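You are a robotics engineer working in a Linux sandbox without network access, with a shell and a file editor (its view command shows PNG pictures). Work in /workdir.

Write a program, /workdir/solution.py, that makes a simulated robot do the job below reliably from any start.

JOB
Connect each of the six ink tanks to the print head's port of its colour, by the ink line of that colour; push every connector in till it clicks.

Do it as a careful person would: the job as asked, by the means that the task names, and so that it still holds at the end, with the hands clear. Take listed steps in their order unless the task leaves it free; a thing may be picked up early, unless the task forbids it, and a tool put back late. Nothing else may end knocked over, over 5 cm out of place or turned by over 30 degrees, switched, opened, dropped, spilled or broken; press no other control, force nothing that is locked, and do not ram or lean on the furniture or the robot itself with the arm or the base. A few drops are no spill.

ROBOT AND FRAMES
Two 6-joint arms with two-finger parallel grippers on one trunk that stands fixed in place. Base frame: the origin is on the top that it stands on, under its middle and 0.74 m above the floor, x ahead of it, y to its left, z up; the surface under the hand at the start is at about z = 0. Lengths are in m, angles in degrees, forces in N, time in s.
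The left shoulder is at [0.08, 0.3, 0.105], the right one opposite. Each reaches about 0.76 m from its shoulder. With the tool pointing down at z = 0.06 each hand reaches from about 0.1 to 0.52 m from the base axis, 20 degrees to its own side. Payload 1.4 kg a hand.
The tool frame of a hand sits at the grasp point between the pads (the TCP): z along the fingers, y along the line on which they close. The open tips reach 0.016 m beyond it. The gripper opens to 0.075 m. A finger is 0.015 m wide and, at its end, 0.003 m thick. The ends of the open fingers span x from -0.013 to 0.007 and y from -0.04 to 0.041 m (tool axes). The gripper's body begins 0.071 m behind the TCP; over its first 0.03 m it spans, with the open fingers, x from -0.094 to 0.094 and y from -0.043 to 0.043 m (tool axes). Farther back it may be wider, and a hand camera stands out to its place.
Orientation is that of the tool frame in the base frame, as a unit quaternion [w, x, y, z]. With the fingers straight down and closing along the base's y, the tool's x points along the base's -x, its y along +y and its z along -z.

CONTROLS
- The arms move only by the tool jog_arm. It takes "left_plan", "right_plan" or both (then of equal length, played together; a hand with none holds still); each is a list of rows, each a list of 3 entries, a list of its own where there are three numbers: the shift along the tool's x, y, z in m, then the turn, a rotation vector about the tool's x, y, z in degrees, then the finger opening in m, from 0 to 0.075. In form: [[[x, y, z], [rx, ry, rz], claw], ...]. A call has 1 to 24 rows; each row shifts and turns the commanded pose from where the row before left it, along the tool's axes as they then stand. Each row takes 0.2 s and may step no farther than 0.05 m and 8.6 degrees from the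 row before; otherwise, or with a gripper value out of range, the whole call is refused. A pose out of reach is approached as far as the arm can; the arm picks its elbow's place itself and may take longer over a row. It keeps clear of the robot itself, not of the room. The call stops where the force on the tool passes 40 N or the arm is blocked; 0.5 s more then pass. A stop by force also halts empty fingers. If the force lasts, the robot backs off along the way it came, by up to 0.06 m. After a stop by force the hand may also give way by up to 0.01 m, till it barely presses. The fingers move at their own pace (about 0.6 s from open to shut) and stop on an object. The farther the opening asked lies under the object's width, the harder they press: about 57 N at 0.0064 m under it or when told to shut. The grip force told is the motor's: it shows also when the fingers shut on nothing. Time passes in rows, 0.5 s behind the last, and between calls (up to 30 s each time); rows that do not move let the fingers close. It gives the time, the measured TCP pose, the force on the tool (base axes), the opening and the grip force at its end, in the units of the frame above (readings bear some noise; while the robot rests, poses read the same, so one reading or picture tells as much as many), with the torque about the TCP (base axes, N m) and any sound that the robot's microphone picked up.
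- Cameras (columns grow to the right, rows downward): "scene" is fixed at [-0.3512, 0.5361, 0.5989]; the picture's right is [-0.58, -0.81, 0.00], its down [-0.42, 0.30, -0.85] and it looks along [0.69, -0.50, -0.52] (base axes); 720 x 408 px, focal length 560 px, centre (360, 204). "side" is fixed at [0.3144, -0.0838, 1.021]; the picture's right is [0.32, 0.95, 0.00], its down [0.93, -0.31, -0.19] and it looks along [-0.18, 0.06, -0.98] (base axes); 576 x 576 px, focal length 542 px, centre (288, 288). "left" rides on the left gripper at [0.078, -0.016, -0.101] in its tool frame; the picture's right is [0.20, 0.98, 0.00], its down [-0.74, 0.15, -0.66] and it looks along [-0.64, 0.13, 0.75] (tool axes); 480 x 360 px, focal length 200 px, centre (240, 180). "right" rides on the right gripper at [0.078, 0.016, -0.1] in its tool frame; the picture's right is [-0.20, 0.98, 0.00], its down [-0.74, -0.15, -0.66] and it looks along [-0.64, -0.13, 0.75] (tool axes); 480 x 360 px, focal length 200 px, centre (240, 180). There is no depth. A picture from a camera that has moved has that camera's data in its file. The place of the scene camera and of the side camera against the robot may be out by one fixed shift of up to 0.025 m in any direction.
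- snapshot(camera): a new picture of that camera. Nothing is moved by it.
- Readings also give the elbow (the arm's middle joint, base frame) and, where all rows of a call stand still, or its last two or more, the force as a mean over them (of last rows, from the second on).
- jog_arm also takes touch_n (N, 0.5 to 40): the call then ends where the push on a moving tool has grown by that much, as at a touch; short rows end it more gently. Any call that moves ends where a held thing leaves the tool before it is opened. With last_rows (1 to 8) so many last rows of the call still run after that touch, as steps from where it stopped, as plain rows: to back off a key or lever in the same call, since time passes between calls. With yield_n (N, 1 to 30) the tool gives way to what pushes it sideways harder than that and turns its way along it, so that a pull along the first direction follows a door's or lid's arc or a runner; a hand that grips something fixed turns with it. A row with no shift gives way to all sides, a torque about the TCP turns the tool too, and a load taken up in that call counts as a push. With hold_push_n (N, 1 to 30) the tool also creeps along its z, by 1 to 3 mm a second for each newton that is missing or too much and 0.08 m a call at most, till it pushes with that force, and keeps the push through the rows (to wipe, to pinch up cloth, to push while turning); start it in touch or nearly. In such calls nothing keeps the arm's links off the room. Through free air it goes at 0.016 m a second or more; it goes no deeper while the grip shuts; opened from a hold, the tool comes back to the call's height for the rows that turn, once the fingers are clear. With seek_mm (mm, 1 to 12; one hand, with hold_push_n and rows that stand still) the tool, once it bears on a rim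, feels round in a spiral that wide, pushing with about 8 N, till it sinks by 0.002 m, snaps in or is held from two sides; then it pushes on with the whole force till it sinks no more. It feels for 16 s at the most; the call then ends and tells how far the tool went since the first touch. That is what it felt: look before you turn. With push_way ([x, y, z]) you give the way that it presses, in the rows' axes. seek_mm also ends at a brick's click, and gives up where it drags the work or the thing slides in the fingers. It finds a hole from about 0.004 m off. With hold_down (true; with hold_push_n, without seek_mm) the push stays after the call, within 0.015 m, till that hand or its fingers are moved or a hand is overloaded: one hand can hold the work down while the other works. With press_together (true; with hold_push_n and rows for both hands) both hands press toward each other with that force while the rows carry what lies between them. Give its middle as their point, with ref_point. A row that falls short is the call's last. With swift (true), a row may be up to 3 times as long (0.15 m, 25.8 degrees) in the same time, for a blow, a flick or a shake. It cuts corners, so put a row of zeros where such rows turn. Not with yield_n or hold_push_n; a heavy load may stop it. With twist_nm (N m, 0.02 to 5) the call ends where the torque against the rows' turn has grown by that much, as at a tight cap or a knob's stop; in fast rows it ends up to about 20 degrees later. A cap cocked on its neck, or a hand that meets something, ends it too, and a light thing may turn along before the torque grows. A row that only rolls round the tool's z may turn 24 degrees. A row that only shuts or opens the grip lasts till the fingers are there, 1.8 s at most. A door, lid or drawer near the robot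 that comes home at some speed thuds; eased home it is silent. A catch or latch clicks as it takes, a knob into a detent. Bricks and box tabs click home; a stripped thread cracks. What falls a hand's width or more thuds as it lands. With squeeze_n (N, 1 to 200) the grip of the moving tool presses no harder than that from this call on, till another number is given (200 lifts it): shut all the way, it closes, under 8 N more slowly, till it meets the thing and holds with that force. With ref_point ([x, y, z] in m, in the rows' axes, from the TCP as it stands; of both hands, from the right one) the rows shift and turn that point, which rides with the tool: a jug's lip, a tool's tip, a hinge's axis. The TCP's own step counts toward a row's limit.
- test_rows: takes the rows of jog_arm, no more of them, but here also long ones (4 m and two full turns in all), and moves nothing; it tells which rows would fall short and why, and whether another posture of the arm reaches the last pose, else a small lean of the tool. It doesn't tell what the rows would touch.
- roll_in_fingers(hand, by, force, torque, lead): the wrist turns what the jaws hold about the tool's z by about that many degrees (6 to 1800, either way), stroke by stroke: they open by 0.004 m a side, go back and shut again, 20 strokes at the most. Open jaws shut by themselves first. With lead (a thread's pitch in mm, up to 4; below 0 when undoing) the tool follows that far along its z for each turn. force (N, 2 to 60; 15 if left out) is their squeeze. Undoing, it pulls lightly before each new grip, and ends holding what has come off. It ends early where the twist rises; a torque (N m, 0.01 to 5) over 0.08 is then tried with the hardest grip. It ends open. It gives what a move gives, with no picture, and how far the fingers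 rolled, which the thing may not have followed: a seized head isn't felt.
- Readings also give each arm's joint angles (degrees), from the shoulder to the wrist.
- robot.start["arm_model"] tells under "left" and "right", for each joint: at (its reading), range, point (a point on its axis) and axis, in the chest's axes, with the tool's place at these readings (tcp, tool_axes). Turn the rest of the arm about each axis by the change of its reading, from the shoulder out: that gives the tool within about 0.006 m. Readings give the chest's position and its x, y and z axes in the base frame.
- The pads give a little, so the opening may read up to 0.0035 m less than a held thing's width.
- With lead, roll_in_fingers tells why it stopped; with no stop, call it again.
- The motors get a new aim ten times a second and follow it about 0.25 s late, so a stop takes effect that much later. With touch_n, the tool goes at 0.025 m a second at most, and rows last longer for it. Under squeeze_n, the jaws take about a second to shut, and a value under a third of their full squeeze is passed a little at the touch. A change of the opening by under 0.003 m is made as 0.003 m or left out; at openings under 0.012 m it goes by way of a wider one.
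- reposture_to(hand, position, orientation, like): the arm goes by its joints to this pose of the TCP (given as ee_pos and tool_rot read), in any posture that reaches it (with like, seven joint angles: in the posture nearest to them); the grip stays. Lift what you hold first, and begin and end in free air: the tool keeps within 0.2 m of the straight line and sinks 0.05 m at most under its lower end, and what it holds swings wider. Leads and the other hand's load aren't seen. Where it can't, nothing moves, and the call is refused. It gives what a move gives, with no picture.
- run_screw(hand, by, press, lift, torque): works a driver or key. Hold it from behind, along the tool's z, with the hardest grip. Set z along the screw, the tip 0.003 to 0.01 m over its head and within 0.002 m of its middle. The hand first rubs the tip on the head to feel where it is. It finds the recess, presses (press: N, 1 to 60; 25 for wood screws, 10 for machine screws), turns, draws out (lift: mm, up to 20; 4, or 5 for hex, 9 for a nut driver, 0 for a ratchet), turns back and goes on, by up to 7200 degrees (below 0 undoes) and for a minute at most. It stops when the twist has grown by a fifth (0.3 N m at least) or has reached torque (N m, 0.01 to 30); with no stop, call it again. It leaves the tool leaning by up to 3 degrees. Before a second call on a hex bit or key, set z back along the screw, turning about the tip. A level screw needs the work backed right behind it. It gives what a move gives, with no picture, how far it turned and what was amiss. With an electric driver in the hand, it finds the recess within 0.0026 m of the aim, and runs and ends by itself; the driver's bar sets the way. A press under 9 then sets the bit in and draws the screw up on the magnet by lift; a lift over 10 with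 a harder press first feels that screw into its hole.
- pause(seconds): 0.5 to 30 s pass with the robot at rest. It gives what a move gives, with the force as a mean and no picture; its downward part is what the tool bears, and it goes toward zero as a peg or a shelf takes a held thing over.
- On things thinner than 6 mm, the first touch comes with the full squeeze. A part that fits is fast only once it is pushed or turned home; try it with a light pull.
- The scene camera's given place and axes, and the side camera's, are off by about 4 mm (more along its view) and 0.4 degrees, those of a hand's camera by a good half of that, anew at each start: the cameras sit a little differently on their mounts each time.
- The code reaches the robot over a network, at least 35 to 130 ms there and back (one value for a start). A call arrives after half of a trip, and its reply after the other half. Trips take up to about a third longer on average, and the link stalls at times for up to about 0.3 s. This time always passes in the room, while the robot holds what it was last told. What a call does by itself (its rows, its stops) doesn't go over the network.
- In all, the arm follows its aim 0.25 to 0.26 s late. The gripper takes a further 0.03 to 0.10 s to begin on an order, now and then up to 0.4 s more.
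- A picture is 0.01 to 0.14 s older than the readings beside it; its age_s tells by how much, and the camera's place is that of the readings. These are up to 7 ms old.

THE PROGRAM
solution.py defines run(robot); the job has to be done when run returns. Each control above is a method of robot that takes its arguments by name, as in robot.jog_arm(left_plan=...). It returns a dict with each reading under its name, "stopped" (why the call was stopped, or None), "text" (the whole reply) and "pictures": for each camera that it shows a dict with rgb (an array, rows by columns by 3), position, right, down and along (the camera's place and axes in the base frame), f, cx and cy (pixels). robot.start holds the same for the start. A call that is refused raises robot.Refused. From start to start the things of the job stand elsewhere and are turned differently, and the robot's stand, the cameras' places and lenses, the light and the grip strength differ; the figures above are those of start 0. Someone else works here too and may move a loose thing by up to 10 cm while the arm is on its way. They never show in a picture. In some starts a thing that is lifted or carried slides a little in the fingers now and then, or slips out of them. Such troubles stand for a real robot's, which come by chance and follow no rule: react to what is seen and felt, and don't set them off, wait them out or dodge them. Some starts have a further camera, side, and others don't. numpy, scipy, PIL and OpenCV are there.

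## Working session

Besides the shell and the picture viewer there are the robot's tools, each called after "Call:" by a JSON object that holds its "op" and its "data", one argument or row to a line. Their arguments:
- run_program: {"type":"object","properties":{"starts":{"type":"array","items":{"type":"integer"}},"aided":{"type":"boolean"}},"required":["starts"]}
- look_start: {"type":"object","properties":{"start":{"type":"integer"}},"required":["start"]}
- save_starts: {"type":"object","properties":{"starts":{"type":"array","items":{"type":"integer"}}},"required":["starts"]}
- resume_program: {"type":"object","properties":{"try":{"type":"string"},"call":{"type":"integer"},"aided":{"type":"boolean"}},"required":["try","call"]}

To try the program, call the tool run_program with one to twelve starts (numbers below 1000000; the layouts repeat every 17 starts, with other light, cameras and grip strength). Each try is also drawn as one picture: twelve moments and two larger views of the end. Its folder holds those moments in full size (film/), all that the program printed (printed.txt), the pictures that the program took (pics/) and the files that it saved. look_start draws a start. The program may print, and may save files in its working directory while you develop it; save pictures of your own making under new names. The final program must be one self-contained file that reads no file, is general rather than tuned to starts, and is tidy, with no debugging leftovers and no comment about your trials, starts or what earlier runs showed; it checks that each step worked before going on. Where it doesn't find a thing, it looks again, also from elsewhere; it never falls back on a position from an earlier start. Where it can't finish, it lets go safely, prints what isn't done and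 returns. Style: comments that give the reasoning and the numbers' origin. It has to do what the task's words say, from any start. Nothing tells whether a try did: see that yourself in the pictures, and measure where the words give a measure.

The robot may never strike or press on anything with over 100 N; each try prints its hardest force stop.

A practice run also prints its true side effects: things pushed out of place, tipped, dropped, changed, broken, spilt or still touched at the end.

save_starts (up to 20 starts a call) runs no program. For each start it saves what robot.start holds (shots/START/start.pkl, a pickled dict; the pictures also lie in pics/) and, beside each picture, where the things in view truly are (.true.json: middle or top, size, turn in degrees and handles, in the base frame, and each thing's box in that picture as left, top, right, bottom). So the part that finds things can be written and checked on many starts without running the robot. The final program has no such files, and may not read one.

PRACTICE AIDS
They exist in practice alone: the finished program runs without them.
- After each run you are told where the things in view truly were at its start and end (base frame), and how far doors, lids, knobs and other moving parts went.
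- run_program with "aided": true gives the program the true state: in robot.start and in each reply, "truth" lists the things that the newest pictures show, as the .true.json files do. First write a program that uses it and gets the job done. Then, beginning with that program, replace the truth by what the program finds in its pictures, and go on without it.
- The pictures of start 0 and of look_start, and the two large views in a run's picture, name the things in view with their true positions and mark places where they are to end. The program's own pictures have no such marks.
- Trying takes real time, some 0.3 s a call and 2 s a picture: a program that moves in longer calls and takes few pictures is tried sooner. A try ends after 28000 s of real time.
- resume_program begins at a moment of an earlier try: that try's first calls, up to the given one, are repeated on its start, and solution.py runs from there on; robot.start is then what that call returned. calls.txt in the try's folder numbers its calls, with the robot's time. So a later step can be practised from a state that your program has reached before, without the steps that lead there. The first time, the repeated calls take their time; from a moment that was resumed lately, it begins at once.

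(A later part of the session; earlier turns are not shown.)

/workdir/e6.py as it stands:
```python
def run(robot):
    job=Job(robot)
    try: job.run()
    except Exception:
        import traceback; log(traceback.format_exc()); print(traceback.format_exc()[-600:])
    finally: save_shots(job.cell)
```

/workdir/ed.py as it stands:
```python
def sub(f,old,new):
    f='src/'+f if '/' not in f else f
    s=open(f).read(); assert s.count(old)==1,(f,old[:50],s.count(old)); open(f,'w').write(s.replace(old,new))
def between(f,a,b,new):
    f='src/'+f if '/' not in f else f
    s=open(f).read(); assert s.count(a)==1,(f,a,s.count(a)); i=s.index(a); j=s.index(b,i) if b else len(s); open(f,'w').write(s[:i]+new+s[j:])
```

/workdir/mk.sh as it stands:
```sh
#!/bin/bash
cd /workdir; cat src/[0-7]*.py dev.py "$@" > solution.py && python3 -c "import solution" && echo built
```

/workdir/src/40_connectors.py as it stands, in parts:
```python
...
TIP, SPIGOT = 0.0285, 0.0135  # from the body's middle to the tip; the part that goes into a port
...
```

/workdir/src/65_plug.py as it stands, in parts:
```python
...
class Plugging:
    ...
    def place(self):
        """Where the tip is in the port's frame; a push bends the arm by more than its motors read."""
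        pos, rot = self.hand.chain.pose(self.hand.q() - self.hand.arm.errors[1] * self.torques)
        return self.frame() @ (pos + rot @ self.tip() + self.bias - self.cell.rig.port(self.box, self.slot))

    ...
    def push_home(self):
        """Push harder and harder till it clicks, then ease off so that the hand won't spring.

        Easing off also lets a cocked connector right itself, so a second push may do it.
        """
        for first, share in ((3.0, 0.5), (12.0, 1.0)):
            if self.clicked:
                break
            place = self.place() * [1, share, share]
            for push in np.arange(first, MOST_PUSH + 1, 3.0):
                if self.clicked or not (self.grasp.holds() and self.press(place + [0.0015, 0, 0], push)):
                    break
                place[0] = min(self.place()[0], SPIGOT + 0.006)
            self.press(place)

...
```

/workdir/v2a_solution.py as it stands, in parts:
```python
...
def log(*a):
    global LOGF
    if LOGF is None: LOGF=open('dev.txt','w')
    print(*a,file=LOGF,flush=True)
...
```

```bash
cd /workdir && python3 - <<'E'
from ed import *
sub('65_plug.py','''                place[0] = min(self.place()[0], SPIGOT + 0.006)
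''','''                now = self.place()
                if now[0] > SPIGOT + 0.014 or np.abs(now - place)[1:].max() > 0.012:  # nothing holds the tip
                    log('   runaway', now)  #dev
                    break
                place[0] = min(now[0], SPIGOT + 0.006)
''')
E
cat > lg.py <<'E'
import sys,re
# one line per move
for r in sys.argv[1:]:
    out=[]; 
    for l in open(r+'/dev.txt').read().split('\n'):
        l=re.sub(r'array|np\.float64','',l); l=re.sub(r'(0\.\d\d\d)\d',r'\1',l) if not l.startswith('   grip') else l; l=re.sub(r'\s+',' ',l).replace('[ ','[').replace(' ]',']').strip()
        if l.startswith(('choose','pull','NOT','boxes','Trace','check','again')): out.append(l.replace('choose ','').replace(' None',''))
        elif l.startswith(('press','held','lined')): 
            if l.startswith('lined'): out[-1]+=' L'
            if 'snap' in l: out[-1]+='!'+l.split('] ')[1].split('.')[0]
        elif l.startswith('sight'): out[-1]+=' |s'+l[6]+l.split('moved')[1]
        elif l.startswith('down'): out[-1]+=' d'+l.split(']')[0].split(' ')[-1]+('S' if 'stopped' in l else '')
        elif l.startswith('grip'): out[-1]+=' g%.1f'%(float(l.split()[1])*1e3)
        elif l.startswith('lag'): out[-1]+=' ~'+l.split()[1]
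        elif l.startswith('seat'):
            w=l.split()
            if not out[-1].startswith('seat'): out.append('seat')
            out[-1]+=' %s%s %s/%s'%(w[1],w[2][0],w[3],w[4][1:])
        elif l.startswith('PLUGGED'): out[-1]+=' OK'
        elif l and out: out[-1]+=' <'+l[:90]+'>'
    print('==',r); print('\n'.join(out))
E
grep -h "press" runs/011_start4/dev.txt | sed -n 1,24p | cut -c1-150; ./mk.sh e6.py
```

```text
   press [9.  0.  0.5] 0.0 -> [ 4.1 -0.2 -1.1] yt [-0.  43.2] F [-6.3, 0.4, 3.7] 
   press [ 5.6 -0.1 -0.5] 3.0 -> [ 3.6  0.6 -0.8] yt [ 0.  44.2] F [-2.8, -0.8, -3.3] 
   press [ 5.1 -0.1 -0.5] 6.0 -> [ 3.8  0.3 -1.4] yt [-0.1 44.5] F [-6.1, 0.4, -1.6] 
   press [ 5.3 -0.1 -0.5] 9.0 -> [ 4.4  0.7 -1.3] yt [-0.  44.7] F [-5.0, 0.8, -4.6] 
   press [ 5.9 -0.1 -0.5] 12.0 -> [ 5.7  0.7 -1.4] yt [-0.  45.1] F [-11.1, -0.9, -8.2] 
   press [ 7.2 -0.1 -0.5] 15.0 -> [ 6.8  0.6 -1.8] yt [-0.  45.3] F [-18.7, -3.7, -9.9] 
   press [ 8.3 -0.1 -0.5] 18.0 -> [ 7.6  0.2 -2.4] yt [-0.  45.3] F [-18.4, 2.2, 0.6] 
   press [ 9.1 -0.1 -0.5] 21.0 -> [ 7.8  0.6 -2. ] yt [ 0.1 45.3] F [-23.7, -1.6, 3.8] 
   press [ 9.3 -0.1 -0.5] 24.0 -> [ 8.1  0.7 -1.7] yt [-0.  45.2] F [-24.7, -2.1, 6.0] 
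   press [ 9.6 -0.1 -0.5] 27.0 -> [ 9.8  0.4 -1.3] yt [-0.2 45.1] F [-30.3, -1.2, 12.3] 
   press [11.3 -0.1 -0.5] 30.0 -> [11.   0.9 -1.1] yt [-0.2 45.2] F [-33.0, -1.2, 16.9] 
   press [11.  -0.1 -0.5] 0.0 -> [11.6  1.8 -0.4] yt [ 0.6 44.3] F [4.2, 1.2, -5.2] 
   press [ 5.6  1.8 -0.4] -0.0 -> [11.   2.3  0.6] yt [ 0.4 45.3] F [18.6, 1.2, -13.5] 
   press [5.  2.3 0.6] -4.0 -> [10.2  2.5  0.8] yt [ 0.  44.8] F [21.8, 0.5, -13.0] 
   press [4.2 2.5 0.8] -8.0 -> [-27.8  -3.5 -22. ] yt [ 1.5 35.8] F [4.0, 1.0, -0.1] 
   press [-16.   0.   0.] 0.0 -> [-18.3   0.3  -1.4] yt [ 0.6 43.6] F [4.3, 1.2, 0.8] 
   press [9.  0.  0.5] 0.0 -> [ 5.8  0.3 -1. ] yt [ 0.1 44.1] F [-9.6, -2.1, 4.4] 
   press [ 7.3  0.1 -0.5] 3.0 -> [ 5.4  0.4 -0.8] yt [ 0.2 44.6] F [-3.5, -0.1, 0.0] 
   press [ 6.9  0.1 -0.5] 6.0 -> [ 5.9  0.5 -1. ] yt [ 0.2 44.9] F [-8.5, -1.2, -3.2] 
   press [ 7.4  0.1 -0.5] 9.0 -> [ 6.7  0.6 -1.3] yt [ 0.1 45.2] F [-12.0, -1.9, -4.5] 
   press [ 8.2  0.1 -0.5] 12.0 -> [ 8.   0.5 -1.8] yt [ 0.2 45.3] F [-17.3, -1.4, -3.6] 
   press [ 9.5  0.1 -0.5] 15.0 -> [ 7.9  0.7 -2.1] yt [ 0.2 45.5] F [-17.6, -1.1, -0.5] 
   press [ 9.4  0.1 -0.5] 18.0 -> [ 8.7  0.7 -2. ] yt [ 0.2 45.5] F [-22.1, -1.3, -4.1] 
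   press [10.2  0.1 -0.5] 21.0 -> [10.4  0.9 -1.8] yt [ 0.1 45.8] F [-24.4, -2.9, -0.2] 
built
```

Call:
{"op": "run_program", "data": {
  "starts": [1,3,6,12,14,10],
  "aided": true
}}

```text
start 1: the program ran to its end; ended at 999 s after 750 calls; force stops 2, the hardest at 45 N; side effects: none; picture: runs/012_start1/film.png
truly, at the start (base frame, m): yellow ink line middle [0.164, -0.073, 0.003]; yellow connector middle [0.18, 0.179, 0.008], turned -4.0 degrees; yellow connector middle [0.147, -0.326, 0.008], turned -4.0 degrees; green ink line middle [0.339, 0.146, 0.004]; green connector middle [0.322, 0.398, 0.008], turned 4.0 degrees; green connector middle [0.372, -0.104, 0.008], turned 14.0 degrees; cyan ink line middle [0.255, 0.087, 0.003]; cyan connector middle [0.266, 0.34, 0.008], turned -3.0 degrees; cyan connector middle [0.244, -0.165, 0.008], turned -3.0 degrees; orange ink line middle [0.292, 0.008, 0.004]; orange connector middle [0.279, 0.26, 0.008], turned 3.0 degrees; orange connector middle [0.303, -0.243, 0.008], turned -6.0 degrees; black ink line middle [0.292, -0.051, 0.003]; black connector middle [0.325, 0.2, 0.008], turned -7.0 degrees; black connector middle [0.266, -0.301, 0.008], turned 0.0 degrees; magenta ink line middle [0.347, 0.019, 0.003]
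truly, at the end (base frame, m): yellow ink line middle [0.34, -0.001, 0.025]; yellow connector middle [0.427, 0.188, 0.04], turned -89.0 degrees; yellow connector middle [0.428, -0.188, 0.04], turned 90.0 degrees; green ink line middle [0.321, -0.08, 0.016]; green connector middle [0.428, 0.05, 0.04], turned -90.0 degrees; green connector middle [0.428, -0.234, 0.04], turned 90.0 degrees; cyan ink line middle [0.34, 0.092, 0.025]; cyan connector middle [0.428, 0.28, 0.04], turned -89.0 degrees; cyan connector middle [0.428, -0.096, 0.04], turned 90.0 degrees; orange ink line middle [0.341, -0.092, 0.021]; orange connector middle [0.427, 0.096, 0.04], turned -89.0 degrees; orange connector middle [0.427, -0.28, 0.04], turned 89.0 degrees; black ink line middle [0.327, -0.014, 0.018]; black connector middle [0.428, 0.142, 0.04], turned -90.0 degrees; black connector middle [0.428, -0.142, 0.04], turned 90.0 degrees; magenta ink line middle [0.315, 0.082, 0.016]
plugged 12 t 998.8

start 3: the program ran to its end; ended at 1070 s after 862 calls; force stops 1, the hardest at 41 N; side effects: none; picture: runs/012_start3/film.png
truly, at the start (base frame, m): yellow ink line middle [0.162, -0.032, 0.003]; yellow connector middle [0.179, 0.221, 0.008], turned -4.0 degrees; yellow connector middle [0.146, -0.284, 0.008], turned -4.0 degrees; green ink line middle [0.211, -0.029, 0.003]; green connector middle [0.213, 0.224, 0.008], turned 0.0 degrees; green connector middle [0.21, -0.282, 0.008], turned 0.0 degrees; cyan ink line middle [0.289, -0.102, 0.003]; cyan connector middle [0.275, 0.151, 0.008], turned 3.0 degrees; cyan connector middle [0.306, -0.354, 0.008], turned 3.0 degrees; orange ink line middle [0.301, 0.017, 0.003]; orange connector middle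 [0.295, 0.269, 0.008], turned 0.0 degrees; orange connector middle [0.28, -0.232, 0.008], turned -19.0 degrees; black ink line middle [0.355, -0.095, 0.003]; black connector middle [0.354, 0.158, 0.008], turned 0.0 degrees; black connector middle [0.357, -0.348, 0.008], turned 0.0 degrees; magenta ink line middle [0.366, 0.022, 0.003]
truly, at the end (base frame, m): yellow ink line middle [0.338, 0.004, 0.027]; yellow connector middle [0.427, 0.188, 0.04], turned -89.0 degrees; yellow connector middle [0.428, -0.188, 0.039], turned 90.0 degrees; green ink line middle [0.315, -0.094, 0.016]; green connector middle [0.428, 0.05, 0.04], turned -90.0 degrees; green connector middle [0.428, -0.234, 0.04], turned 90.0 degrees; cyan ink line middle [0.339, 0.093, 0.026]; cyan connector middle [0.427, 0.28, 0.04], turned -89.0 degrees; cyan connector middle [0.427, -0.096, 0.04], turned 89.0 degrees; orange ink line middle [0.34, -0.092, 0.024]; orange connector middle [0.428, 0.096, 0.04], turned -89.0 degrees; orange connector middle [0.427, -0.28, 0.04], turned 89.0 degrees; black ink line middle [0.315, -0.002, 0.015]; black connector middle [0.428, 0.142, 0.04], turned -90.0 degrees; black connector middle [0.428, -0.142, 0.04], turned 90.0 degrees; magenta ink line middle [0.316, 0.089, 0.015]
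plugged 12 t 1070.1

start 6: the program ran to its end; ended at 932 s after 702 calls; force stops 2, the hardest at 45 N; side effects: none; picture: runs/012_start6/film.png
truly, at the start (base frame, m): yellow ink line middle [0.236, -0.166, 0.003]; yellow connector middle [0.221, 0.086, 0.008], turned 9.0 degrees; yellow connector middle [0.234, -0.419, 0.008], turned -1.0 degrees; green ink line middle [0.187, -0.02, 0.003]; green connector middle [0.161, 0.232, 0.008], turned 6.0 degrees; green connector middle [0.212, -0.271, 0.008], turned 6.0 degrees; cyan ink line middle [0.254, -0.042, 0.003]; cyan connector middle [0.243, 0.211, 0.008], turned 4.0 degrees; cyan connector middle [0.262, -0.295, 0.008], turned 2.0 degrees; orange ink line middle [0.321, 0.091, 0.003]; orange connector middle [0.346, 0.343, 0.008], turned -5.0 degrees; orange connector middle [0.273, -0.156, 0.008], turned -18.0 degrees; black ink line middle [0.313, -0.122, 0.003]; black connector middle [0.34, 0.129, 0.008], turned -4.0 degrees; black connector middle [0.274, -0.372, 0.008], turned -8.0 degrees; magenta ink line middle [0.355, -0.029, 0.003]
truly, at the end (base frame, m): yellow ink line middle [0.341, -0.05, 0.025]; yellow connector middle [0.428, 0.138, 0.04], turned -90.0 degrees; yellow connector middle [0.427, -0.238, 0.04], turned 90.0 degrees; green ink line middle [0.314, -0.143, 0.018]; green connector middle [0.428, 0.0, 0.04], turned -90.0 degrees; green connector middle [0.428, -0.284, 0.04], turned 90.0 degrees; cyan ink line middle [0.341, 0.042, 0.025]; cyan connector middle [0.428, 0.23, 0.04], turned -90.0 degrees; cyan connector middle [0.428, -0.146, 0.04], turned 90.0 degrees; orange ink line middle [0.342, -0.141, 0.018]; orange connector middle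 [0.428, 0.046, 0.04], turned 88.0 degrees; orange connector middle [0.428, -0.33, 0.04], turned 166.0 degrees; black ink line middle [0.315, -0.052, 0.015]; black connector middle [0.428, 0.092, 0.04], turned -90.0 degrees; black connector middle [0.428, -0.192, 0.039], turned 90.0 degrees; magenta ink line middle [0.315, 0.041, 0.016]
plugged 12 t 931.8

start 12: the program ran to its end; ended at 789 s after 650 calls; force stops 0; side effects: none; picture: runs/012_start12/film.png
truly, at the start (base frame, m): yellow ink line middle [0.151, -0.253, 0.003]; yellow connector middle [0.199, -0.004, 0.008], turned -11.0 degrees; yellow connector middle [0.102, -0.501, 0.008], turned -11.0 degrees; green ink line middle [0.214, -0.112, 0.003]; green connector middle [0.207, 0.141, 0.008], turned 2.0 degrees; green connector middle [0.222, -0.365, 0.008], turned 2.0 degrees; cyan ink line middle [0.297, -0.296, 0.003]; cyan connector middle [0.261, -0.046, 0.008], turned 4.0 degrees; cyan connector middle [0.333, -0.546, 0.008], turned 8.0 degrees; orange ink line middle [0.277, -0.19, 0.004]; orange connector middle [0.271, 0.062, 0.008], turned 5.0 degrees; orange connector middle [0.295, -0.438, 0.008], turned 20.0 degrees; black ink line middle [0.315, -0.279, 0.004]; black connector middle [0.339, -0.028, 0.008], turned -1.0 degrees; black connector middle [0.278, -0.527, 0.008], turned -1.0 degrees; magenta ink line middle [0.356, -0.189, 0.003]
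truly, at the end (base frame, m): yellow ink line middle [0.339, -0.2, 0.028]; yellow connector middle [0.427, -0.012, 0.04], turned -90.0 degrees; yellow connector middle [0.428, -0.388, 0.04], turned 90.0 degrees; green ink line middle [0.314, -0.293, 0.019]; green connector middle [0.428, -0.15, 0.04], turned -89.0 degrees; green connector middle [0.428, -0.434, 0.04], turned 90.0 degrees; cyan ink line middle [0.341, -0.108, 0.024]; cyan connector middle [0.428, 0.08, 0.04], turned -89.0 degrees; cyan connector middle [0.427, -0.296, 0.04], turned 90.0 degrees; orange ink line middle [0.341, -0.291, 0.022]; orange connector middle [0.428, -0.104, 0.04], turned -89.0 degrees; orange connector middle [0.428, -0.48, 0.04], turned 89.0 degrees; black ink line middle [0.315, -0.204, 0.015]; black connector middle [0.428, -0.058, 0.04], turned -90.0 degrees; black connector middle [0.427, -0.342, 0.04], turned 90.0 degrees; magenta ink line middle [0.315, -0.109, 0.015]
plugged 12 t 789.3

start 14: the program ran to its end; ended at 733 s after 574 calls; force stops 0; side effects: none; picture: runs/012_start14/film.png
truly, at the start (base frame, m): yellow ink line middle [0.208, -0.225, 0.003]; yellow connector middle [0.173, 0.026, 0.008], turned 9.0 degrees; yellow connector middle [0.244, -0.475, 0.008], turned 8.0 degrees; green ink line middle [0.183, -0.13, 0.003]; green connector middle [0.151, 0.121, 0.008], turned 7.0 degrees; green connector middle [0.216, -0.381, 0.008], turned 7.0 degrees; cyan ink line middle [0.256, -0.026, 0.003]; cyan connector middle [0.267, 0.227, 0.008], turned -2.0 degrees; cyan connector middle [0.245, -0.278, 0.008], turned -2.0 degrees; orange ink line middle [0.372, 0.016, 0.003]; orange connector middle [0.389, 0.269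, 0.008], turned -4.0 degrees; orange connector middle [0.352, -0.236, 0.008], turned -4.0 degrees; black ink line middle [0.324, -0.082, 0.004]; black connector middle [0.316, 0.17, 0.008], turned -2.0 degrees; black connector middle [0.337, -0.334, 0.008], turned 0.0 degrees; magenta ink line middle [0.321, -0.113, 0.003]
truly, at the end (base frame, m): yellow ink line middle [0.34, -0.1, 0.025]; yellow connector middle [0.428, 0.088, 0.04], turned -89.0 degrees; yellow connector middle [0.428, -0.288, 0.04], turned 90.0 degrees; green ink line middle [0.314, -0.19, 0.017]; green connector middle [0.428, -0.05, 0.04], turned -90.0 degrees; green connector middle [0.428, -0.334, 0.039], turned 90.0 degrees; cyan ink line middle [0.341, -0.009, 0.024]; cyan connector middle [0.428, 0.18, 0.04], turned -89.0 degrees; cyan connector middle [0.428, -0.196, 0.04], turned 90.0 degrees; orange ink line middle [0.366, -0.177, 0.027]; orange connector middle [0.427, -0.004, 0.04], turned -89.0 degrees; orange connector middle [0.427, -0.38, 0.04], turned 89.0 degrees; black ink line middle [0.315, -0.099, 0.015]; black connector middle [0.428, 0.042, 0.04], turned -90.0 degrees; black connector middle [0.428, -0.242, 0.04], turned 90.0 degrees; magenta ink line middle [0.315, -0.012, 0.016]
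plugged 12 t 732.8

start 10: the program ran to its end; ended at 1929 s after 1401 calls; force stops 12, the hardest at 45 N; side effects: none; picture: runs/012_start10/film.png
truly, at the start (base frame, m): yellow ink line middle [0.158, -0.185, 0.003]; yellow connector middle [0.161, 0.068, 0.008], turned -1.0 degrees; yellow connector middle [0.154, -0.438, 0.008], turned -1.0 degrees; green ink line middle [0.202, -0.067, 0.003]; green connector middle [0.189, 0.186, 0.008], turned 3.0 degrees; green connector middle [0.215, -0.319, 0.008], turned 2.0 degrees; cyan ink line middle [0.243, -0.148, 0.003]; cyan connector middle [0.269, 0.104, 0.008], turned -6.0 degrees; cyan connector middle [0.217, -0.399, 0.008], turned -7.0 degrees; orange ink line middle [0.288, -0.029, 0.004]; orange connector middle [0.295, 0.223, 0.008], turned -2.0 degrees; orange connector middle [0.308, -0.279, 0.008], turned 2.0 degrees; black ink line middle [0.305, -0.162, 0.003]; black connector middle [0.328, 0.088, 0.008], turned 3.0 degrees; black connector middle [0.282, -0.413, 0.008], turned -5.0 degrees; magenta ink line middle [0.368, -0.162, 0.003]
truly, at the end (base frame, m): yellow ink line middle [0.26, -0.139, 0.01]; yellow connector middle [0.173, 0.092, 0.008], turned 15.0 degrees; yellow connector middle [0.428, -0.288, 0.04], turned 90.0 degrees; green ink line middle [0.317, -0.177, 0.018]; green connector middle [0.428, -0.05, 0.04], turned -90.0 degrees; green connector middle [0.428, -0.334, 0.04], turned 90.0 degrees; cyan ink line middle [0.297, -0.009, 0.018]; cyan connector middle [0.428, 0.18, 0.04], turned -149.0 degrees; cyan connector middle [0.216, -0.202, 0.008], turned 49.0 degrees; orange ink line middle [0.345, -0.193, 0.015]; orange connector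 middle [0.428, -0.004, 0.04], turned -90.0 degrees; orange connector middle [0.428, -0.38, 0.04], turned 90.0 degrees; black ink line middle [0.319, -0.113, 0.015]; black connector middle [0.428, 0.042, 0.04], turned -90.0 degrees; black connector middle [0.428, -0.242, 0.04], turned 90.0 degrees; magenta ink line middle [0.314, -0.007, 0.016]
plugged 10 t 1928.7
```

```bash
cd /workdir && python3 lg.py runs/012_start{12,14,1} | cut -c1-330
```

```text
== runs/012_start12
boxes [0.437 -0.029 0.018 0.442 -0.358 0.011] 12 loose 0 [1.3 1. -2.2] [-2.5 -1.8 2.1]
magenta 0 plug rank 0.3 cost 1.0 [0.344 0.067] 91 ('r', ([0., 43.])) tg 0.0 t 67 # 16 |sT 1.7 d1. d-0.5 g13.9 ~5 ~1 ~2 L!15 OK
magenta 1 plug rank -0.1 cost 0.0 [0.357 -0.392] -77 ('r', ([0., 43.])) tg 0.0 t 117 # 20 |sT 3.2 d0.6 d1.1 g14.6 ~3 ~3 ~2 L!15 OK
black 0 plug rank 0.8 cost 0.0 [0.336 -0.026] 90 ('r', ([0., 43.])) tg 0.6 t 159 # 23 |sT 3.8 d-0.1 d-0.5 g13.9 ~4 ~3 ~2 L!18 OK
black 1 plug rank 1.0 cost 0.0 [0.283 -0.489] -91 ('r', ([0., 43.])) tg 0.0 t 228 # 32 |sT 4.6 d0. d-0.7 g14.6 ~3 ~4 ~4 L!9 OK
orange 0 plug rank 1.5 cost 0.0 [0.267 0.068] 93 ('r', ([0., 43.])) tg 0.0 t 266 # 35 |sT 2.5 d1.8 d0.6 g14.6 ~3 ~3 ~3 L!12 OK
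orange 1 plug rank 0.0 cost 0.0 [0.306 -0.491] -81 ('r', ([0., 43.])) tg 0.0 t 309 # 39 |sT 2.9 d0.3 d0.5 g13.9 ~2 ~2 ~2 L!12 OK
cyan 0 plug rank 0.9 cost 1.0 [0.257 -0.044] 91 ('r', ([0., 43.])) tg 1.0 t 347 # 42 |sT 1.5 d1.2 d-1.1 g13.9 ~3 ~4 ~2 L!15 OK
cyan 1 plug rank -1.4 cost 0.0 [0.289 -0.340] -79 ('r', ([0., 43.])) tg 0.0 t 397 # 46 |sT 5.0 d-0.5 d-0.4 g13.9 ~2 ~3 ~2 L!15 OK
green 1 plug rank 0.9 cost 0.0 [0.220 -0.364] -88 ('r', ([0., 43.])) tg 0.0 t 444 # 49 |sT 3.0 d-1.2 d0.5 g13.9 ~2 ~3 ~2 L!18 OK
green 0 plug rank 0.0 cost 0.0 [0.231 -0.019] 96 ('r', ([0., 43.])) tg 0.0 t 505 # 53 |sT 7.3 d0.1 d-0.5 g13.9 ~2 ~3 ~4 L!15 OK
yellow 0 plug rank 0.5 cost 0.0 [0.194 0.003] 81 ('r', ([0., 43.])) tg 0.0 t 555 # 56 |sT 4.5 d-0.4 d1.1 g13.7 ~2 ~3 ~3 L!18 OK
yellow 1 move rank 0.0 cost 3.6 [0.141 -0.382] -111 ('r', ([0., 0.])) (([0.18 , -0.382]), -90) tg 0.0 t 600 # 60 |sT 4.4 d0.8 d12.2
yellow 1 move rank 1.0 cost 6.6 [0.141 -0.381] -111 ('r', ([0., 0.])) (([0.18 , -0.381]), -90) tg 0.0 t 619 # 63 |sT 4.5 d2.2 d15.6
yellow 1 move rank 2.0 cost 9.6 [0.141 -0.382] -111 ('r', ([0., 0.])) (([0.18 , -0.382]), -90) tg 0.0 t 640 # 66 |sT 4.5 d7.1 d20.7
yellow 1 move rank 3.0 cost 12.6 [0.142 -0.382] -111 ('r', ([0., 0.])) (([0.18 , -0.382]), -90) tg 0.0 t 660 # 69 |sT 5.1 d0.4 d13.8
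yellow 1 move rank 4.0 cost 15.6 [0.141 -0.381] -111 ('r', ([0., 0.])) (([0.18 , -0.381]), -90) tg 0.0 t 680 # 72 |sT 4.4 d0.5 d14.1
yellow 1 pull rank 5.0 cost 17.0 [0.142 -0.381] -111 tg 0.0 t 699 # 75
pull yellow [0.142 -0.381 0.007] ('right', ([0., -15.]), ([0.165, -0.32 , 0.002]), 68, ([0.098, 0.049, 0.])) d0.6 d0.6 g2.7 ~4
yellow 1 plug rank 0.0 cost 0.0 [0.239 -0.340] -80 ('r', ([0., 43.])) tg 0.0 t 722 # 77 |sT 4.6 d0.4 d0.5 g13.9 ~3 ~3 ~2 L!15 OK
seat 0c 0.0/.89 0m 0.0/.89 0y 1.0/.91 0b 1.0/.87 0o -1.0/.90 0g -2.0/.84 1m 0.0/.90 1c 0.0/.90 1b 2.0/.88 1y -2.0/.92 1g 0.0/.87 1o -1.0/.89
== runs/012_start14
boxes [0.432 0.060 -0.015 0.426 -0.269 -0.015] 12 loose 0 [0.7 1.8 -2.8] [-1.7 -0.6 1.1]
magenta 0 plug rank -0.9 cost 1.8 [0.347 0.125] 100 ('r', ([-8., 43.])) tg 0.0 t 68 # 16 |sT 1.2 d-0.6 d0.6 g13.8 ~3 ~3 ~3 L!15 OK
orange 1 plug rank -1.9 cost 2.4 [0.340 -0.235] -95 ('r', ([24., 43.])) tg 0.0 t 123 # 20 |sT 3.3 d1.1 d0.6 g13.8 ~2 ~3 ~3 L!12 OK
black 1 plug rank -0.6 cost 0.0 [0.323 -0.331] -80 ('r', ([0., 43.])) tg 0.0 t 183 # 24 |sT 3.5 d0.6 d0.4 g13.8 ~5 ~9 ~4 L!21 OK
orange 0 plug rank -0.4 cost 0.0 [0.330 0.011] 59 ('r', ([0., 43.])) tg 1.0 t 247 # 28 |sT 4.9 d-0.6 d0.8 g13.7 ~4 ~2 ~3 L!15 OK
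black 0 plug rank -0.3 cost 1.0 [0.310 0.177] 80 ('r', ([0., 43.])) tg 0.0 t 293 # 31 |sT 5.1 d0.1 d1. g14.4 ~4 ~3 ~3 L!12 OK
magenta 1 plug rank 0.3 cost 1.6 [0.271 -0.308] -96 ('r', ([16., 43.])) tg 1.0 t 329 # 34 |sT 5.7 d0.3 d1.4 g14.0 ~3 ~4 ~1 L!18 OK
cyan 0 plug rank 0.5 cost 2.4 [0.260 0.230] 88 ('l', ([-24., 43.])) tg 0.0 t 371 # 37 |sT 4.5 d1.3 d0.2 g14.0 ~3 ~2 ~3 L!24 OK
cyan 1 move rank -0.4 cost 3.9 [0.234 -0.230] -90 ('r', ([0., 0.])) (([0.26 , -0.230]), -45) tg 0.0 t 437 # 41 |sT 2.5 d-0.2 d0.9 g14.4 ~2 ~2 d-1.3
cyan 1 plug rank -1.1 cost 2.4 [0.258 -0.230] -80 ('r', ([24., 43.])) tg 0.0 t 468 # 43 |sT 3.2 d0.2 d1. g13.8 ~3 ~3 ~2 L!18 OK
yellow 1 plug rank 0.7 cost 0.0 [0.230 -0.479] -83 ('r', ([0., 43.])) tg 0.0 t 512 # 46 |sT 4.8 d1.2 d-0.1 g14.0 ~2 ~3 ~3 L!15 OK
yellow 0 plug rank 1.0 cost 1.0 [0.164 0.069] 95 ('r', ([0., 43.])) tg 1.0 t 556 # 50 |sT 7.8 d1.4 d2.9 g13.7 ~10 ~4 ~3 L!12 OK
green 0 plug rank 0.7 cost 0.0 [0.147 0.133] 96 ('r', ([0., 43.])) tg 0.0 t 601 # 53 |sT 2.1 d1.8 d1.8S g14.2 ~3 ~3 ~3 L!15 OK
green 1 plug rank 0.0 cost 0.0 [0.205 -0.410] -79 ('r', ([0., 43.])) tg 0.0 t 654 # 57 |sT 5.0 d0.2 d-0.2 g14.2 ~3 ~3 ~2 L!15 OK
seat 0c -1.0/.84 0m 0.0/.86 0y -1.0/.90 0b 1.0/.88 0o 1.0/.89 0g 0.0/.82 1m -1.0/.89 1c -1.0/.89 1b 1.0/.85 1y 0.0/.92 1g 1.0/.85 1o 0.0/.85
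== runs/012_start1
boxes [0.434 0.171 0.013 0.439 -0.158 0.014] 12 loose 0 [1.4 -0.6 -2.] [-1.1 0.8 -0.6]
black 0 plug rank 1.1 cost 1.0 [0.318 0.200] 82 ('r', ([0., 43.])) tg 1.0 t 67 # 16 |sT 4.2 d1.7 d0. g13.8 ~5 ~2 ~2 L!12 OK
green 1 plug rank 0.0 cost 2.4 [0.370 -0.093] -76 ('r', ([24., 43.])) tg 0.0 t 119 # 20 |sT 3.8 d1. d1.2 g13.8 ~3 ~1 ~1 L ~2 L ~3 L ~3 L <spare ((0.726206571633574), ([0.34 , -0.320, 0.007]), (0.0))> ~3 d-0.
magenta 0 plug rank -0.4 cost 0.8 [0.341 0.274] 91 ('l', ([-8., 43.])) tg 0.0 t 205 # 28 |sT 1.3 d-0.4 d0.6 g13.8 ~2 ~2 ~2 L <STOP stopped in row 1 (left hand): the force on the tool passed its limit at 40 N (the rea> ~3 L!21 OK
magenta 1 plug rank -2.0 cost 1.0 [0.346 -0.194] -81 ('l', ([0., 43.])) tg 0.0 t 287 # 33 |sT 2.0 d-1.3 d0.3 g13.8 ~4 ~2 ~3 L!15 OK
green 0 plug rank 0.1 cost 1.0 [0.311 0.122] 87 ('r', ([0., 43.])) tg 0.0 t 335 # 36 |sT 5.2 d-0.3 d-0.4 g13.8 ~4 ~3 ~2 L!18 OK
orange 1 plug rank 0.8 cost 1.6 [0.305 -0.233] -81 ('r', ([16., 43.])) tg 1.0 t 389 # 40 |sT 4.8 d-0.6 d0.2 g14.0 ~2 ~1 ~2 L <STOP stopped in row 1 (right hand): the force on the tool passed its limit at 45 N (the re>!15 OK
orange 0 plug rank -0.0 cost 1.0 [0.272 0.161] 95 ('r', ([0., 43.])) tg 1.0 t 451 # 44 |sT 4.7 d0.6 d1.3 g14.5 ~11 ~3 ~3 L!15 OK
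black 1 plug rank 0.0 cost 1.0 [0.265 -0.281] -90 ('l', ([0., 43.])) tg 0.0 t 501 # 47 |sT 5.1 d9.9S d-2.3 g14.0 ~5 ~6 ~2 L!15 OK
cyan 0 plug rank 0.5 cost 0.0 [0.260 0.342] 88 ('l', ([0., 43.])) tg 0.0 t 555 # 50 |sT 5.7 d0.2 d0.2 g14.0 ~2 ~2 ~1 L!24 OK
cyan 1 plug rank -0.3 cost 1.0 [0.245 -0.132] -90 ('l', ([0., 43.])) tg 0.0 t 610 # 54 |sT 3.8 d-0. d14.2S
green 1 plug rank 2.0 cost 0.0 [0.367 -0.350] -65 ('r', ([0., 43.])) tg 0.0 t 647 # 57 |sT 1.3 d0.2 d-0.4 g14.7 ~2 ~3 ~2 L!15 OK
cyan 1 plug rank 0.8 cost 4.0 [0.243 -0.132] -92 ('l', ([0., 43.])) tg 0.0 t 685 # 60 |sT 4.2 d0.2 d14.4S
yellow 0 move rank 2.1 cost 4.1 [0.168 0.184] 88 ('l', ([180., 0.])) (([0.2 , 0.364]), 90) tg 0.0 t 721 # 63 |sT 8.0 d2.3S d1.3 g14.3 ~3 ~3 d0.7
yellow 0 plug rank 0.5 cost 0.0 [0.203 0.364] 90 ('l', ([0., 43.])) tg 0.0 t 784 # 66 |sT 4.9 d0.7 d1. g14.0 ~2 ~2 ~2 L!18 OK
yellow 1 move rank 1.0 cost 4.4 [0.172 -0.160] -90 ('r', ([180., 0.])) (([0.26 , -0.220]), -45) tg 0.0 t 845 # 70 |sT 1.1 d0.2 d-0. g14.0 ~1 ~2 d-0.2
yellow 1 plug rank 0.0 cost 1.6 [0.259 -0.218] -70 ('r', ([16., 43.])) tg 0.0 t 881 # 72 |sT 2.8 d0.5 d1.2 g13.8 ~2 ~3 ~2 L!15 OK
cyan 1 plug rank 2.6 cost 7.0 [0.247 -0.128] -89 ('l', ([0., 43.])) tg 1.0 t 923 # 75 |sT 5.7 d-0.4 d-0.4 g14.0 ~3 ~3 ~2 L!12 OK
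seat 0c 0.0/.90 0m 0.0/.90 0y 1.0/.92 0b 1.0/.90 0o 1.0/.91 0g 1.0/.86 1m -1.0/.89 1c 0.0/.91 1b 1.0/.86 1y -2.0/.89 1g -2.0/.78 1o 1.0/.85
```

```bash
cd /workdir && python3 lg.py runs/012_start{3,6} | cut -c1-300 | grep -v "OK$" ; python3 lg.py runs/012_start10 | cut -c1-300
```

```text
== runs/012_start3
boxes [0.425 0.177 0.030 0.435 -0.152 0.027] 12 loose 0 [-0.8 2.2 1.] [-0.5 -1. -3.5]
orange 1 move rank 1.0 cost 4.1 [0.281 -0.255] -111 ('r', ([180., 0.])) (([0.26 , -0.285]), -60) tg 1.0 t 406 # 42 |sT 3.6 d0.7 d1.7 g13.9 ~2 ~2 d-0.1
orange 1 plug rank 0.0 cost 0.0 [0.260 -0.293] -69 ('r', ([0., 43.])) tg 0.0 t 446 # 44 |sT 7.9 d1. d13.2S
cyan 0 move rank 0.5 cost 4.2 [0.259 0.161] 97 ('l', ([180., 0.])) (([0.26 , 0.341]), 90) tg 1.0 t 515 # 50 |sT 12.9 d0.6 d0.7 g13.9 ~3 ~3 d-0.6
yellow 0 move rank 0.5 cost 3.8 [0.164 0.232] 88 ('l', ([180., 0.])) (([0.2 , 0.352]), 90) tg 0.0 t 701 # 61 |sT 12.9 d-0.7 d-0.5 g13.9 ~2 ~3 d-0.5
yellow 1 move rank 0.0 cost 4.4 [0.163 -0.146] -89 ('r', ([180., 0.])) (([0.26 , -0.206]), -45) tg 0.0 t 815 # 68 |sT 5.1 d3.9S d3.4S
yellow 1 move rank 1.0 cost 7.5 [0.164 -0.146] -90 ('r', ([180., 0.])) (([0.26 , -0.206]), -45) tg 0.0 t 831 # 71 |sT 4.1 d4.1S d3.4S
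yellow 1 move rank 2.0 cost 10.4 [0.165 -0.146] -89 ('r', ([180., 0.])) (([0.26 , -0.206]), -45) tg 0.0 t 846 # 74 |sT 5.1 d4.1S d3.3S
yellow 1 move rank 3.0 cost 13.4 [0.163 -0.146] -89 ('r', ([180., 0.])) (([0.26 , -0.206]), -45) tg 0.0 t 861 # 77 |sT 3.6 d3.9S d3.6S
yellow 1 pull rank 4.0 cost 16.0 [0.164 -0.146] -88 tg 0.0 t 875 # 80
pull yellow [0.164 -0.146 0.007] ('left', ([180., 0.]), ([0.163, -0.085, 0.002]), 94, ([0.107, 0.023, 0.])) d0.7 d0.8 g1.8 ~4
yellow 1 plug rank 0.1 cost 1.6 [0.260 -0.125] -61 ('r', ([16., 43.])) tg 1.0 t 922 # 83 |sT 4.4 d1.2 d0.8 g14.3 ~4 ~3 ~1 L ~3 L ~3 L ~3 L <spare ((0.829917809472094), ([0.28 , -0.207, 0.007]), (0.0))> ~3 d-1.1S
seat 0c 1.0/.88 0m 0.0/.90 0y 1.0/.90 0b 1.0/.90 0o 0.0/.91 0g 0.0/.86 1m 0.0/.87 1c 0.0/.90 1b 2.0/.84 1y 1.0/.90 1g 1.0/.83 1o 1.0/.88
== runs/012_start6
boxes [0.443 0.123 0.017 0.449 -0.206 0.020] 12 loose 0 [3.1 -1.2 -2.4] [-0.2 0.9 -1.9]
orange 1 move rank 0.1 cost 4.4 [0.284 -0.147] -105 ('r', ([180., 0.])) (([0.34 , -0.237]), -60) tg 1.0 t 224 # 27 |sT 1.3 d0.2 d1.1 g13.9 ~3 ~1 d0.2
orange 1 plug rank -1.4 cost 0.0 [0.344 -0.238] -63 ('r', ([0., 43.])) tg 0.0 t 270 # 30 |sT 5.8 d0.2 d1. g13.8 ~3 ~3 ~2 L <STOP stopped in row 1 (right hand): the force on the tool passed its limit at 43 N (the re> <STOP stopped in row 1 (right hand): the force on the tool passed its limit at 45 N 
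cyan 0 move rank 0.5 cost 3.8 [0.243 0.216] 96 ('l', ([0., 0.])) (([0.26 , 0.336]), 90) tg 0.0 t 454 # 41 |sT 6.1 d3.4S d2.5S g14.0 ~3 ~3 d1.4
cyan 1 plug rank 0.2 cost 1.0 [0.268 -0.172] -85 ('l', ([0., 43.])) tg 1.0 t 567 # 48 |sT 5.4 d1.3 d15.8S
yellow 1 move rank 0.0 cost 3.7 [0.251 -0.269] -91 ('r', ([180., 0.])) (([0.32 , -0.269]), -75) tg 0.0 t 650 # 55 |sT 2.5 d-0.2 d1.3 g14.0 ~2 ~3 d-0.4
seat 0c 0.0/.87 0m 0.0/.87 0y -1.0/.91 0b 1.0/.89 0o -1.0/.91 0g 1.0/.82 1m 0.0/.85 1c 0.0/.87 1b 1.0/.87 1y -1.0/.90 1g 0.0/.79 1o -1.0/.87
== runs/012_start10
boxes [0.430 0.068 0.011 0.434 -0.261 0.011] 12 loose 0 [1.3 -0.5 -0.3] [2.8 0.5 -5.]
magenta 0 plug rank -1.9 cost 1.8 [0.362 0.092] 88 ('r', ([-8., 43.])) tg 0.0 t 70 # 16 |sT 1.6 d0.5 d0.4 g14.3 ~3 ~3 ~2 L!21 OK
magenta 1 plug rank 0.5 cost 0.0 [0.344 -0.296] -79 ('r', ([0., 43.])) tg 0.0 t 129 # 20 |sT 4.1 d0.5 d0.5 g14.0 ~1 ~3 ~2 L <STOP stopped in row 1 (right hand): the force on the tool passed its limit at 43 N (the re> <STOP stopped in row 1 (right hand): the force on the tool passed its limit at 44 N
black 0 plug rank 0.6 cost 1.0 [0.318 0.090] 93 ('r', ([0., 43.])) tg 0.0 t 194 # 23 |sT 2.5 d0.3 d0.1 g14.2 ~4 ~3 ~2 L!21 OK
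black 1 plug rank 0.5 cost 0.6 [0.276 -0.392] -92 ('r', ([0., 43.])) tg 0.0 t 244 # 27 |sT 5.6 d1.2 d0.1 g14.6 ~3 ~3 ~1 L!24 OK
orange 1 plug rank 0.8 cost 0.0 [0.302 -0.275] -77 ('r', ([0., 43.])) tg 1.0 t 297 # 30 |sT 7.3 d1.4 d0.2 g14.6 ~3 ~2 ~2 L!12 OK
orange 0 plug rank -0.7 cost 0.0 [0.297 0.069] 95 ('r', ([0., 43.])) tg 1.0 t 356 # 34 |sT 5.0 d0.8 d0.2 g14.4 ~5 ~3 ~3 L!12 OK
green 1 plug rank 1.5 cost 0.8 [0.205 -0.323] -88 ('r', ([8., 43.])) tg 1.0 t 410 # 37 |sT 3.2 d2.2S d1.8S g14.2 ~3 ~4 ~3 L <STOP stopped in row 1 (right hand): the force on the tool passed its limit at 42 N (the re> <STOP stopped in row 1 (right hand): the force on the tool passed its limit at 44 N
green 1 plug rank 0.4 cost 0.0 [0.335 -0.331] -1 ('r', ([0., 43.])) tg 1.0 t 525 # 43 |sT 2.7 d0.5 d-0.2 g13.8 ~3 ~3 ~3 L <STOP stopped in row 1 (right hand): the force on the tool passed its limit at 42 N (the re> <STOP stopped in row 1 (right hand): the force on the tool passed its limit at 42 N (
yellow 1 plug rank 1.5 cost 0.0 [0.146 -0.451] -90 ('r', ([0., 43.])) tg 0.0 t 634 # 49 |sT 11.4 d1.4 d2.S g14.2 ~3 ~6 ~3 L!18 OK
green 0 plug rank 2.1 cost 0.0 [0.205 0.066] 92 ('r', ([0., 43.])) tg 0.0 t 701 # 53 |sT 6.9 d2.4 d2.7S g14.2 ~2 ~3 ~2 L!15 OK
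yellow 0 plug rank 1.0 cost 1.0 [0.146 0.102] 104 ('r', ([0., 43.])) tg 0.0 t 759 # 57 |sT 24.9 |sT 1.2 d3.5 d3.8S
green 1 plug rank 0.5 cost 3.0 [0.314 -0.370] -31 ('r', ([0., 43.])) tg 0.0 t 787 # 61 |sT 2.4 d0.7 d-0.4 g14.2 ~2 ~2 ~2 L!21 OK
cyan 0 move rank 0.7 cost 4.8 [0.253 0.039] 98 ('l', ([180., 0.])) (([0.34 , 0.159]), 45) tg 1.0 t 830 # 64 |sT 2.1 d0.1 d1.6 g14.0 ~3 ~3 d0.2
cyan 0 plug rank -0.7 cost 0.0 [0.338 0.162] 55 ('l', ([0., 43.])) tg 0.0 t 924 # 74 |sT 2.9 d1.1 d0.1 g13.8 ~3 ~2 ~1 L!15 OK
cyan 1 plug rank -2.7 cost 0.0 [0.343 -0.239] -25 ('r', ([0., 43.])) tg 0.0 t 986 # 78 |sT 12.3 d0.5 d-0.3 g0.0
cyan 1 plug rank -0.2 cost 3.0 [0.313 -0.234] -35 ('r', ([0., 43.])) tg 1.0 t 1004 # 81 |sF 6.2 d0.4 d7.3S
cyan 1 move rank 0.6 cost 5.7 [0.317 -0.228] -30 ('r', ([0., 20.])) (([0.34 , -0.228]), -30) tg 1.0 t 1021 # 84 |sT 4.9 d5.S d5.S
cyan 1 plug rank 1.7 cost 7.0 [0.312 -0.224] -39 ('r', ([0., 43.])) tg 1.0 t 1041 # 88 |sF 3.6 d1.4 d3.7S
yellow 0 plug rank 3.0 cost 4.0 [0.151 0.079] 105 ('r', ([0., 43.])) tg 0.0 t 1062 # 91 |sT 0.5 d3.3 d4.S
cyan 1 move rank 2.7 cost 9.7 [0.316 -0.232] -35 ('r', ([0., 20.])) (([0.34 , -0.232]), -30) tg 1.0 t 1091 # 94 |sT 3.7 d4.8S d5.9S
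yellow 0 move rank 4.0 cost 6.2 [0.152 0.075] 101 ('l', ([180., 0.])) (([0.16 , 0.075]), 90) tg 0.0 t 1116 # 97 |sT 3.2 d3.S d2.S g13.9 ~2 ~1 d0.6
yellow 0 move rank 4.0 cost 6.0 [0.162 0.076] 90 ('l', ([180., 0.])) (([0.16 , 0.076]), 90) tg 0.0 t 1156 # 99 |sT 4.8 d2. d1.3 g14.0 ~6 ~2 d0.8
yellow 0 move rank 4.0 cost 6.0 [0.162 0.077] 91 ('l', ([180., 0.])) (([0.16 , 0.077]), 90) tg 0.0 t 1194 # 101 |sT 4.5 d2.8S d2.S g13.9 ~3 ~1 d0.5
yellow 0 move rank 4.0 cost 6.0 [0.161 0.082] 91 ('l', ([180., 0.])) (([0.16 , 0.082]), 90) tg 0.0 t 1230 # 103 |sT 4.3 d2.7S d1.7S g14.0 ~2 ~1 d0.6
yellow 0 move rank 4.0 cost 6.0 [0.161 0.084] 91 ('l', ([180., 0.])) (([0.16 , 0.084]), 90) tg 0.0 t 1265 # 105 |sT 4.7 d2.9S d1.8S g13.9 ~2 ~2 d0.7
yellow 0 move rank 4.0 cost 6.1 [0.162 0.086] 92 ('l', ([180., 0.])) (([0.16 , 0.086]), 90) tg 0.0 t 1301 # 107 |sT 4.5 d2.7S d2.1S g14.0 ~2 ~2 d0.7
yellow 0 move rank 4.0 cost 6.1 [0.164 0.086] 93 ('l', ([180., 0.])) (([0.16 , 0.086]), 90) tg 0.0 t 1334 # 109 |sT 5.0 d2.9S d1.7S g14.0 ~2 ~1 d0.9
yellow 0 move rank 4.0 cost 6.1 [0.165 0.09] 95 ('l', ([180., 0.])) (([0.16, 0.09]), 90) tg 0.0 t 1366 # 111 |sT 5.5 d2.9S d1.8S g13.9 ~3 ~1 d0.9S
yellow 0 move rank 4.0 cost 6.1 [0.164 0.091] 96 ('l', ([180., 0.])) (([0.16 , 0.091]), 90) tg 0.0 t 1399 # 113 |sT 4.3 d2. d1.9S g14.2 ~2 ~1 d0.6
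yellow 0 move rank 4.0 cost 6.1 [0.165 0.090] 96 ('l', ([180., 0.])) (([0.16 , 0.090]), 90) tg 0.0 t 1431 # 115 |sT 4.1 d2.8S d2.S g14.0 ~2 ~1 d0.8
yellow 0 move rank 4.0 cost 6.1 [0.166 0.092] 96 ('l', ([180., 0.])) (([0.16 , 0.092]), 90) tg 0.0 t 1463 # 117 |sT 4.2 d2.6S d1.6 g14.0 ~4 ~1 d0.5
yellow 0 move rank 4.0 cost 6.1 [0.165 0.091] 96 ('l', ([180., 0.])) (([0.16 , 0.091]), 90) tg 0.0 t 1495 # 119 |sT 4.1 d2.8S d1.6 g14.0 ~5 ~1 d0.6
yellow 0 move rank 4.0 cost 6.2 [0.166 0.093] 97 ('l', ([180., 0.])) (([0.16 , 0.093]), 90) tg 0.0 t 1527 # 121 |sT 4.3 d2. d2.2S g14.0 ~2 ~1 d0.5
cyan 1 plug rank 3.7 cost 11.0 [0.314 -0.229] -38 ('r', ([0., 43.])) tg 1.0 t 1554 # 122 |sF 5.8 d1.4 d1.2 g14.9 ~6 ~2 ~2 <spare ((1.128365980882666), ([0.2 , -0.170, 0.007]), (0.0))> ~5 d0.6
cyan 1 plug rank 0.0 cost 0.8 [0.196 -0.176] -46 ('r', ([8., 43.])) tg 0.0 t 1615 # 126 |sF 6.9 <not possible>
cyan 1 plug rank 1.0 cost 3.8 [0.196 -0.176] -46 ('r', ([8., 43.])) tg 0.0 t 1623 # 127 |sF 7.0 <not possible>
cyan 1 move rank 2.0 cost 5.2 [0.196 -0.176] -46 ('r', ([0., 0.])) (([0.22 , -0.206]), -45) tg 0.0 t 1624 # 128 |sT 9.4 d6.9S d5.7S
cyan 1 move rank 3.0 cost 8.5 [0.191 -0.177] -60 ('r', ([0., 0.])) (([0.22 , -0.207]), -45) tg 0.0 t 1644 # 131 |sT 8.7 d-0.7 d5.7S
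cyan 1 plug rank 4.0 cost 8.8 [0.212 -0.172] -51 ('r', ([8., 43.])) tg 0.0 t 1664 # 134 |sF 8.9 <not possible>
cyan 1 plug rank 5.0 cost 11.8 [0.212 -0.172] -51 ('r', ([8., 43.])) tg 0.0 t 1672 # 135 |sF 12.4 d1.8 d2.2S g14.2 ~3 ~5 ~3 <spare ((1.0000753047282922), ([0.22 , -0.200, 0.007]), (0.0))> ~4 d33.2
cyan 1 move rank 6.0 cost 13.1 [0.217 -0.195] -31 ('r', ([0., 0.])) (([0.22 , -0.195]), -30) tg 0.0 t 1721 # 139 |sT 6.6 d4.1S d5.1S
cyan 1 plug rank 7.8 cost 15.0 [0.224 -0.177] -10 ('r', ([0., 43.])) tg 1.0 t 1738 # 142 |sT 7.8 d2. d1.7S g14.4 ~7 ~8 ~3 L <STOP stopped in row 1 (right hand): the force on the tool passed its limit at 42 N (the re> <STOP stopped in row 1 (right hand): the force on the tool passed its limit at 42 N
seat 0c -2.0/.87 0m 0.0/.87 0b 1.0/.88 0o 0.0/.91 0g 0.0/.81 1m 5.0/.88 1m 5.0/.86 1m 5.0/.86 1b 1.0/.89!21
again magenta 1 0.005 True 0.013
seat 1y 0.0/.91 1g -1.0/.84 1o -1.0/.88 0c -2.0/.87 0m 0.0/.87 0b 1.0/.89 0o 0.0/.91 0g -1.0/.84 1m 1.0/.87 1b 1.0/.87 1y 0.0/.91 1g 0.0/.84 1o 0.0/.88
```

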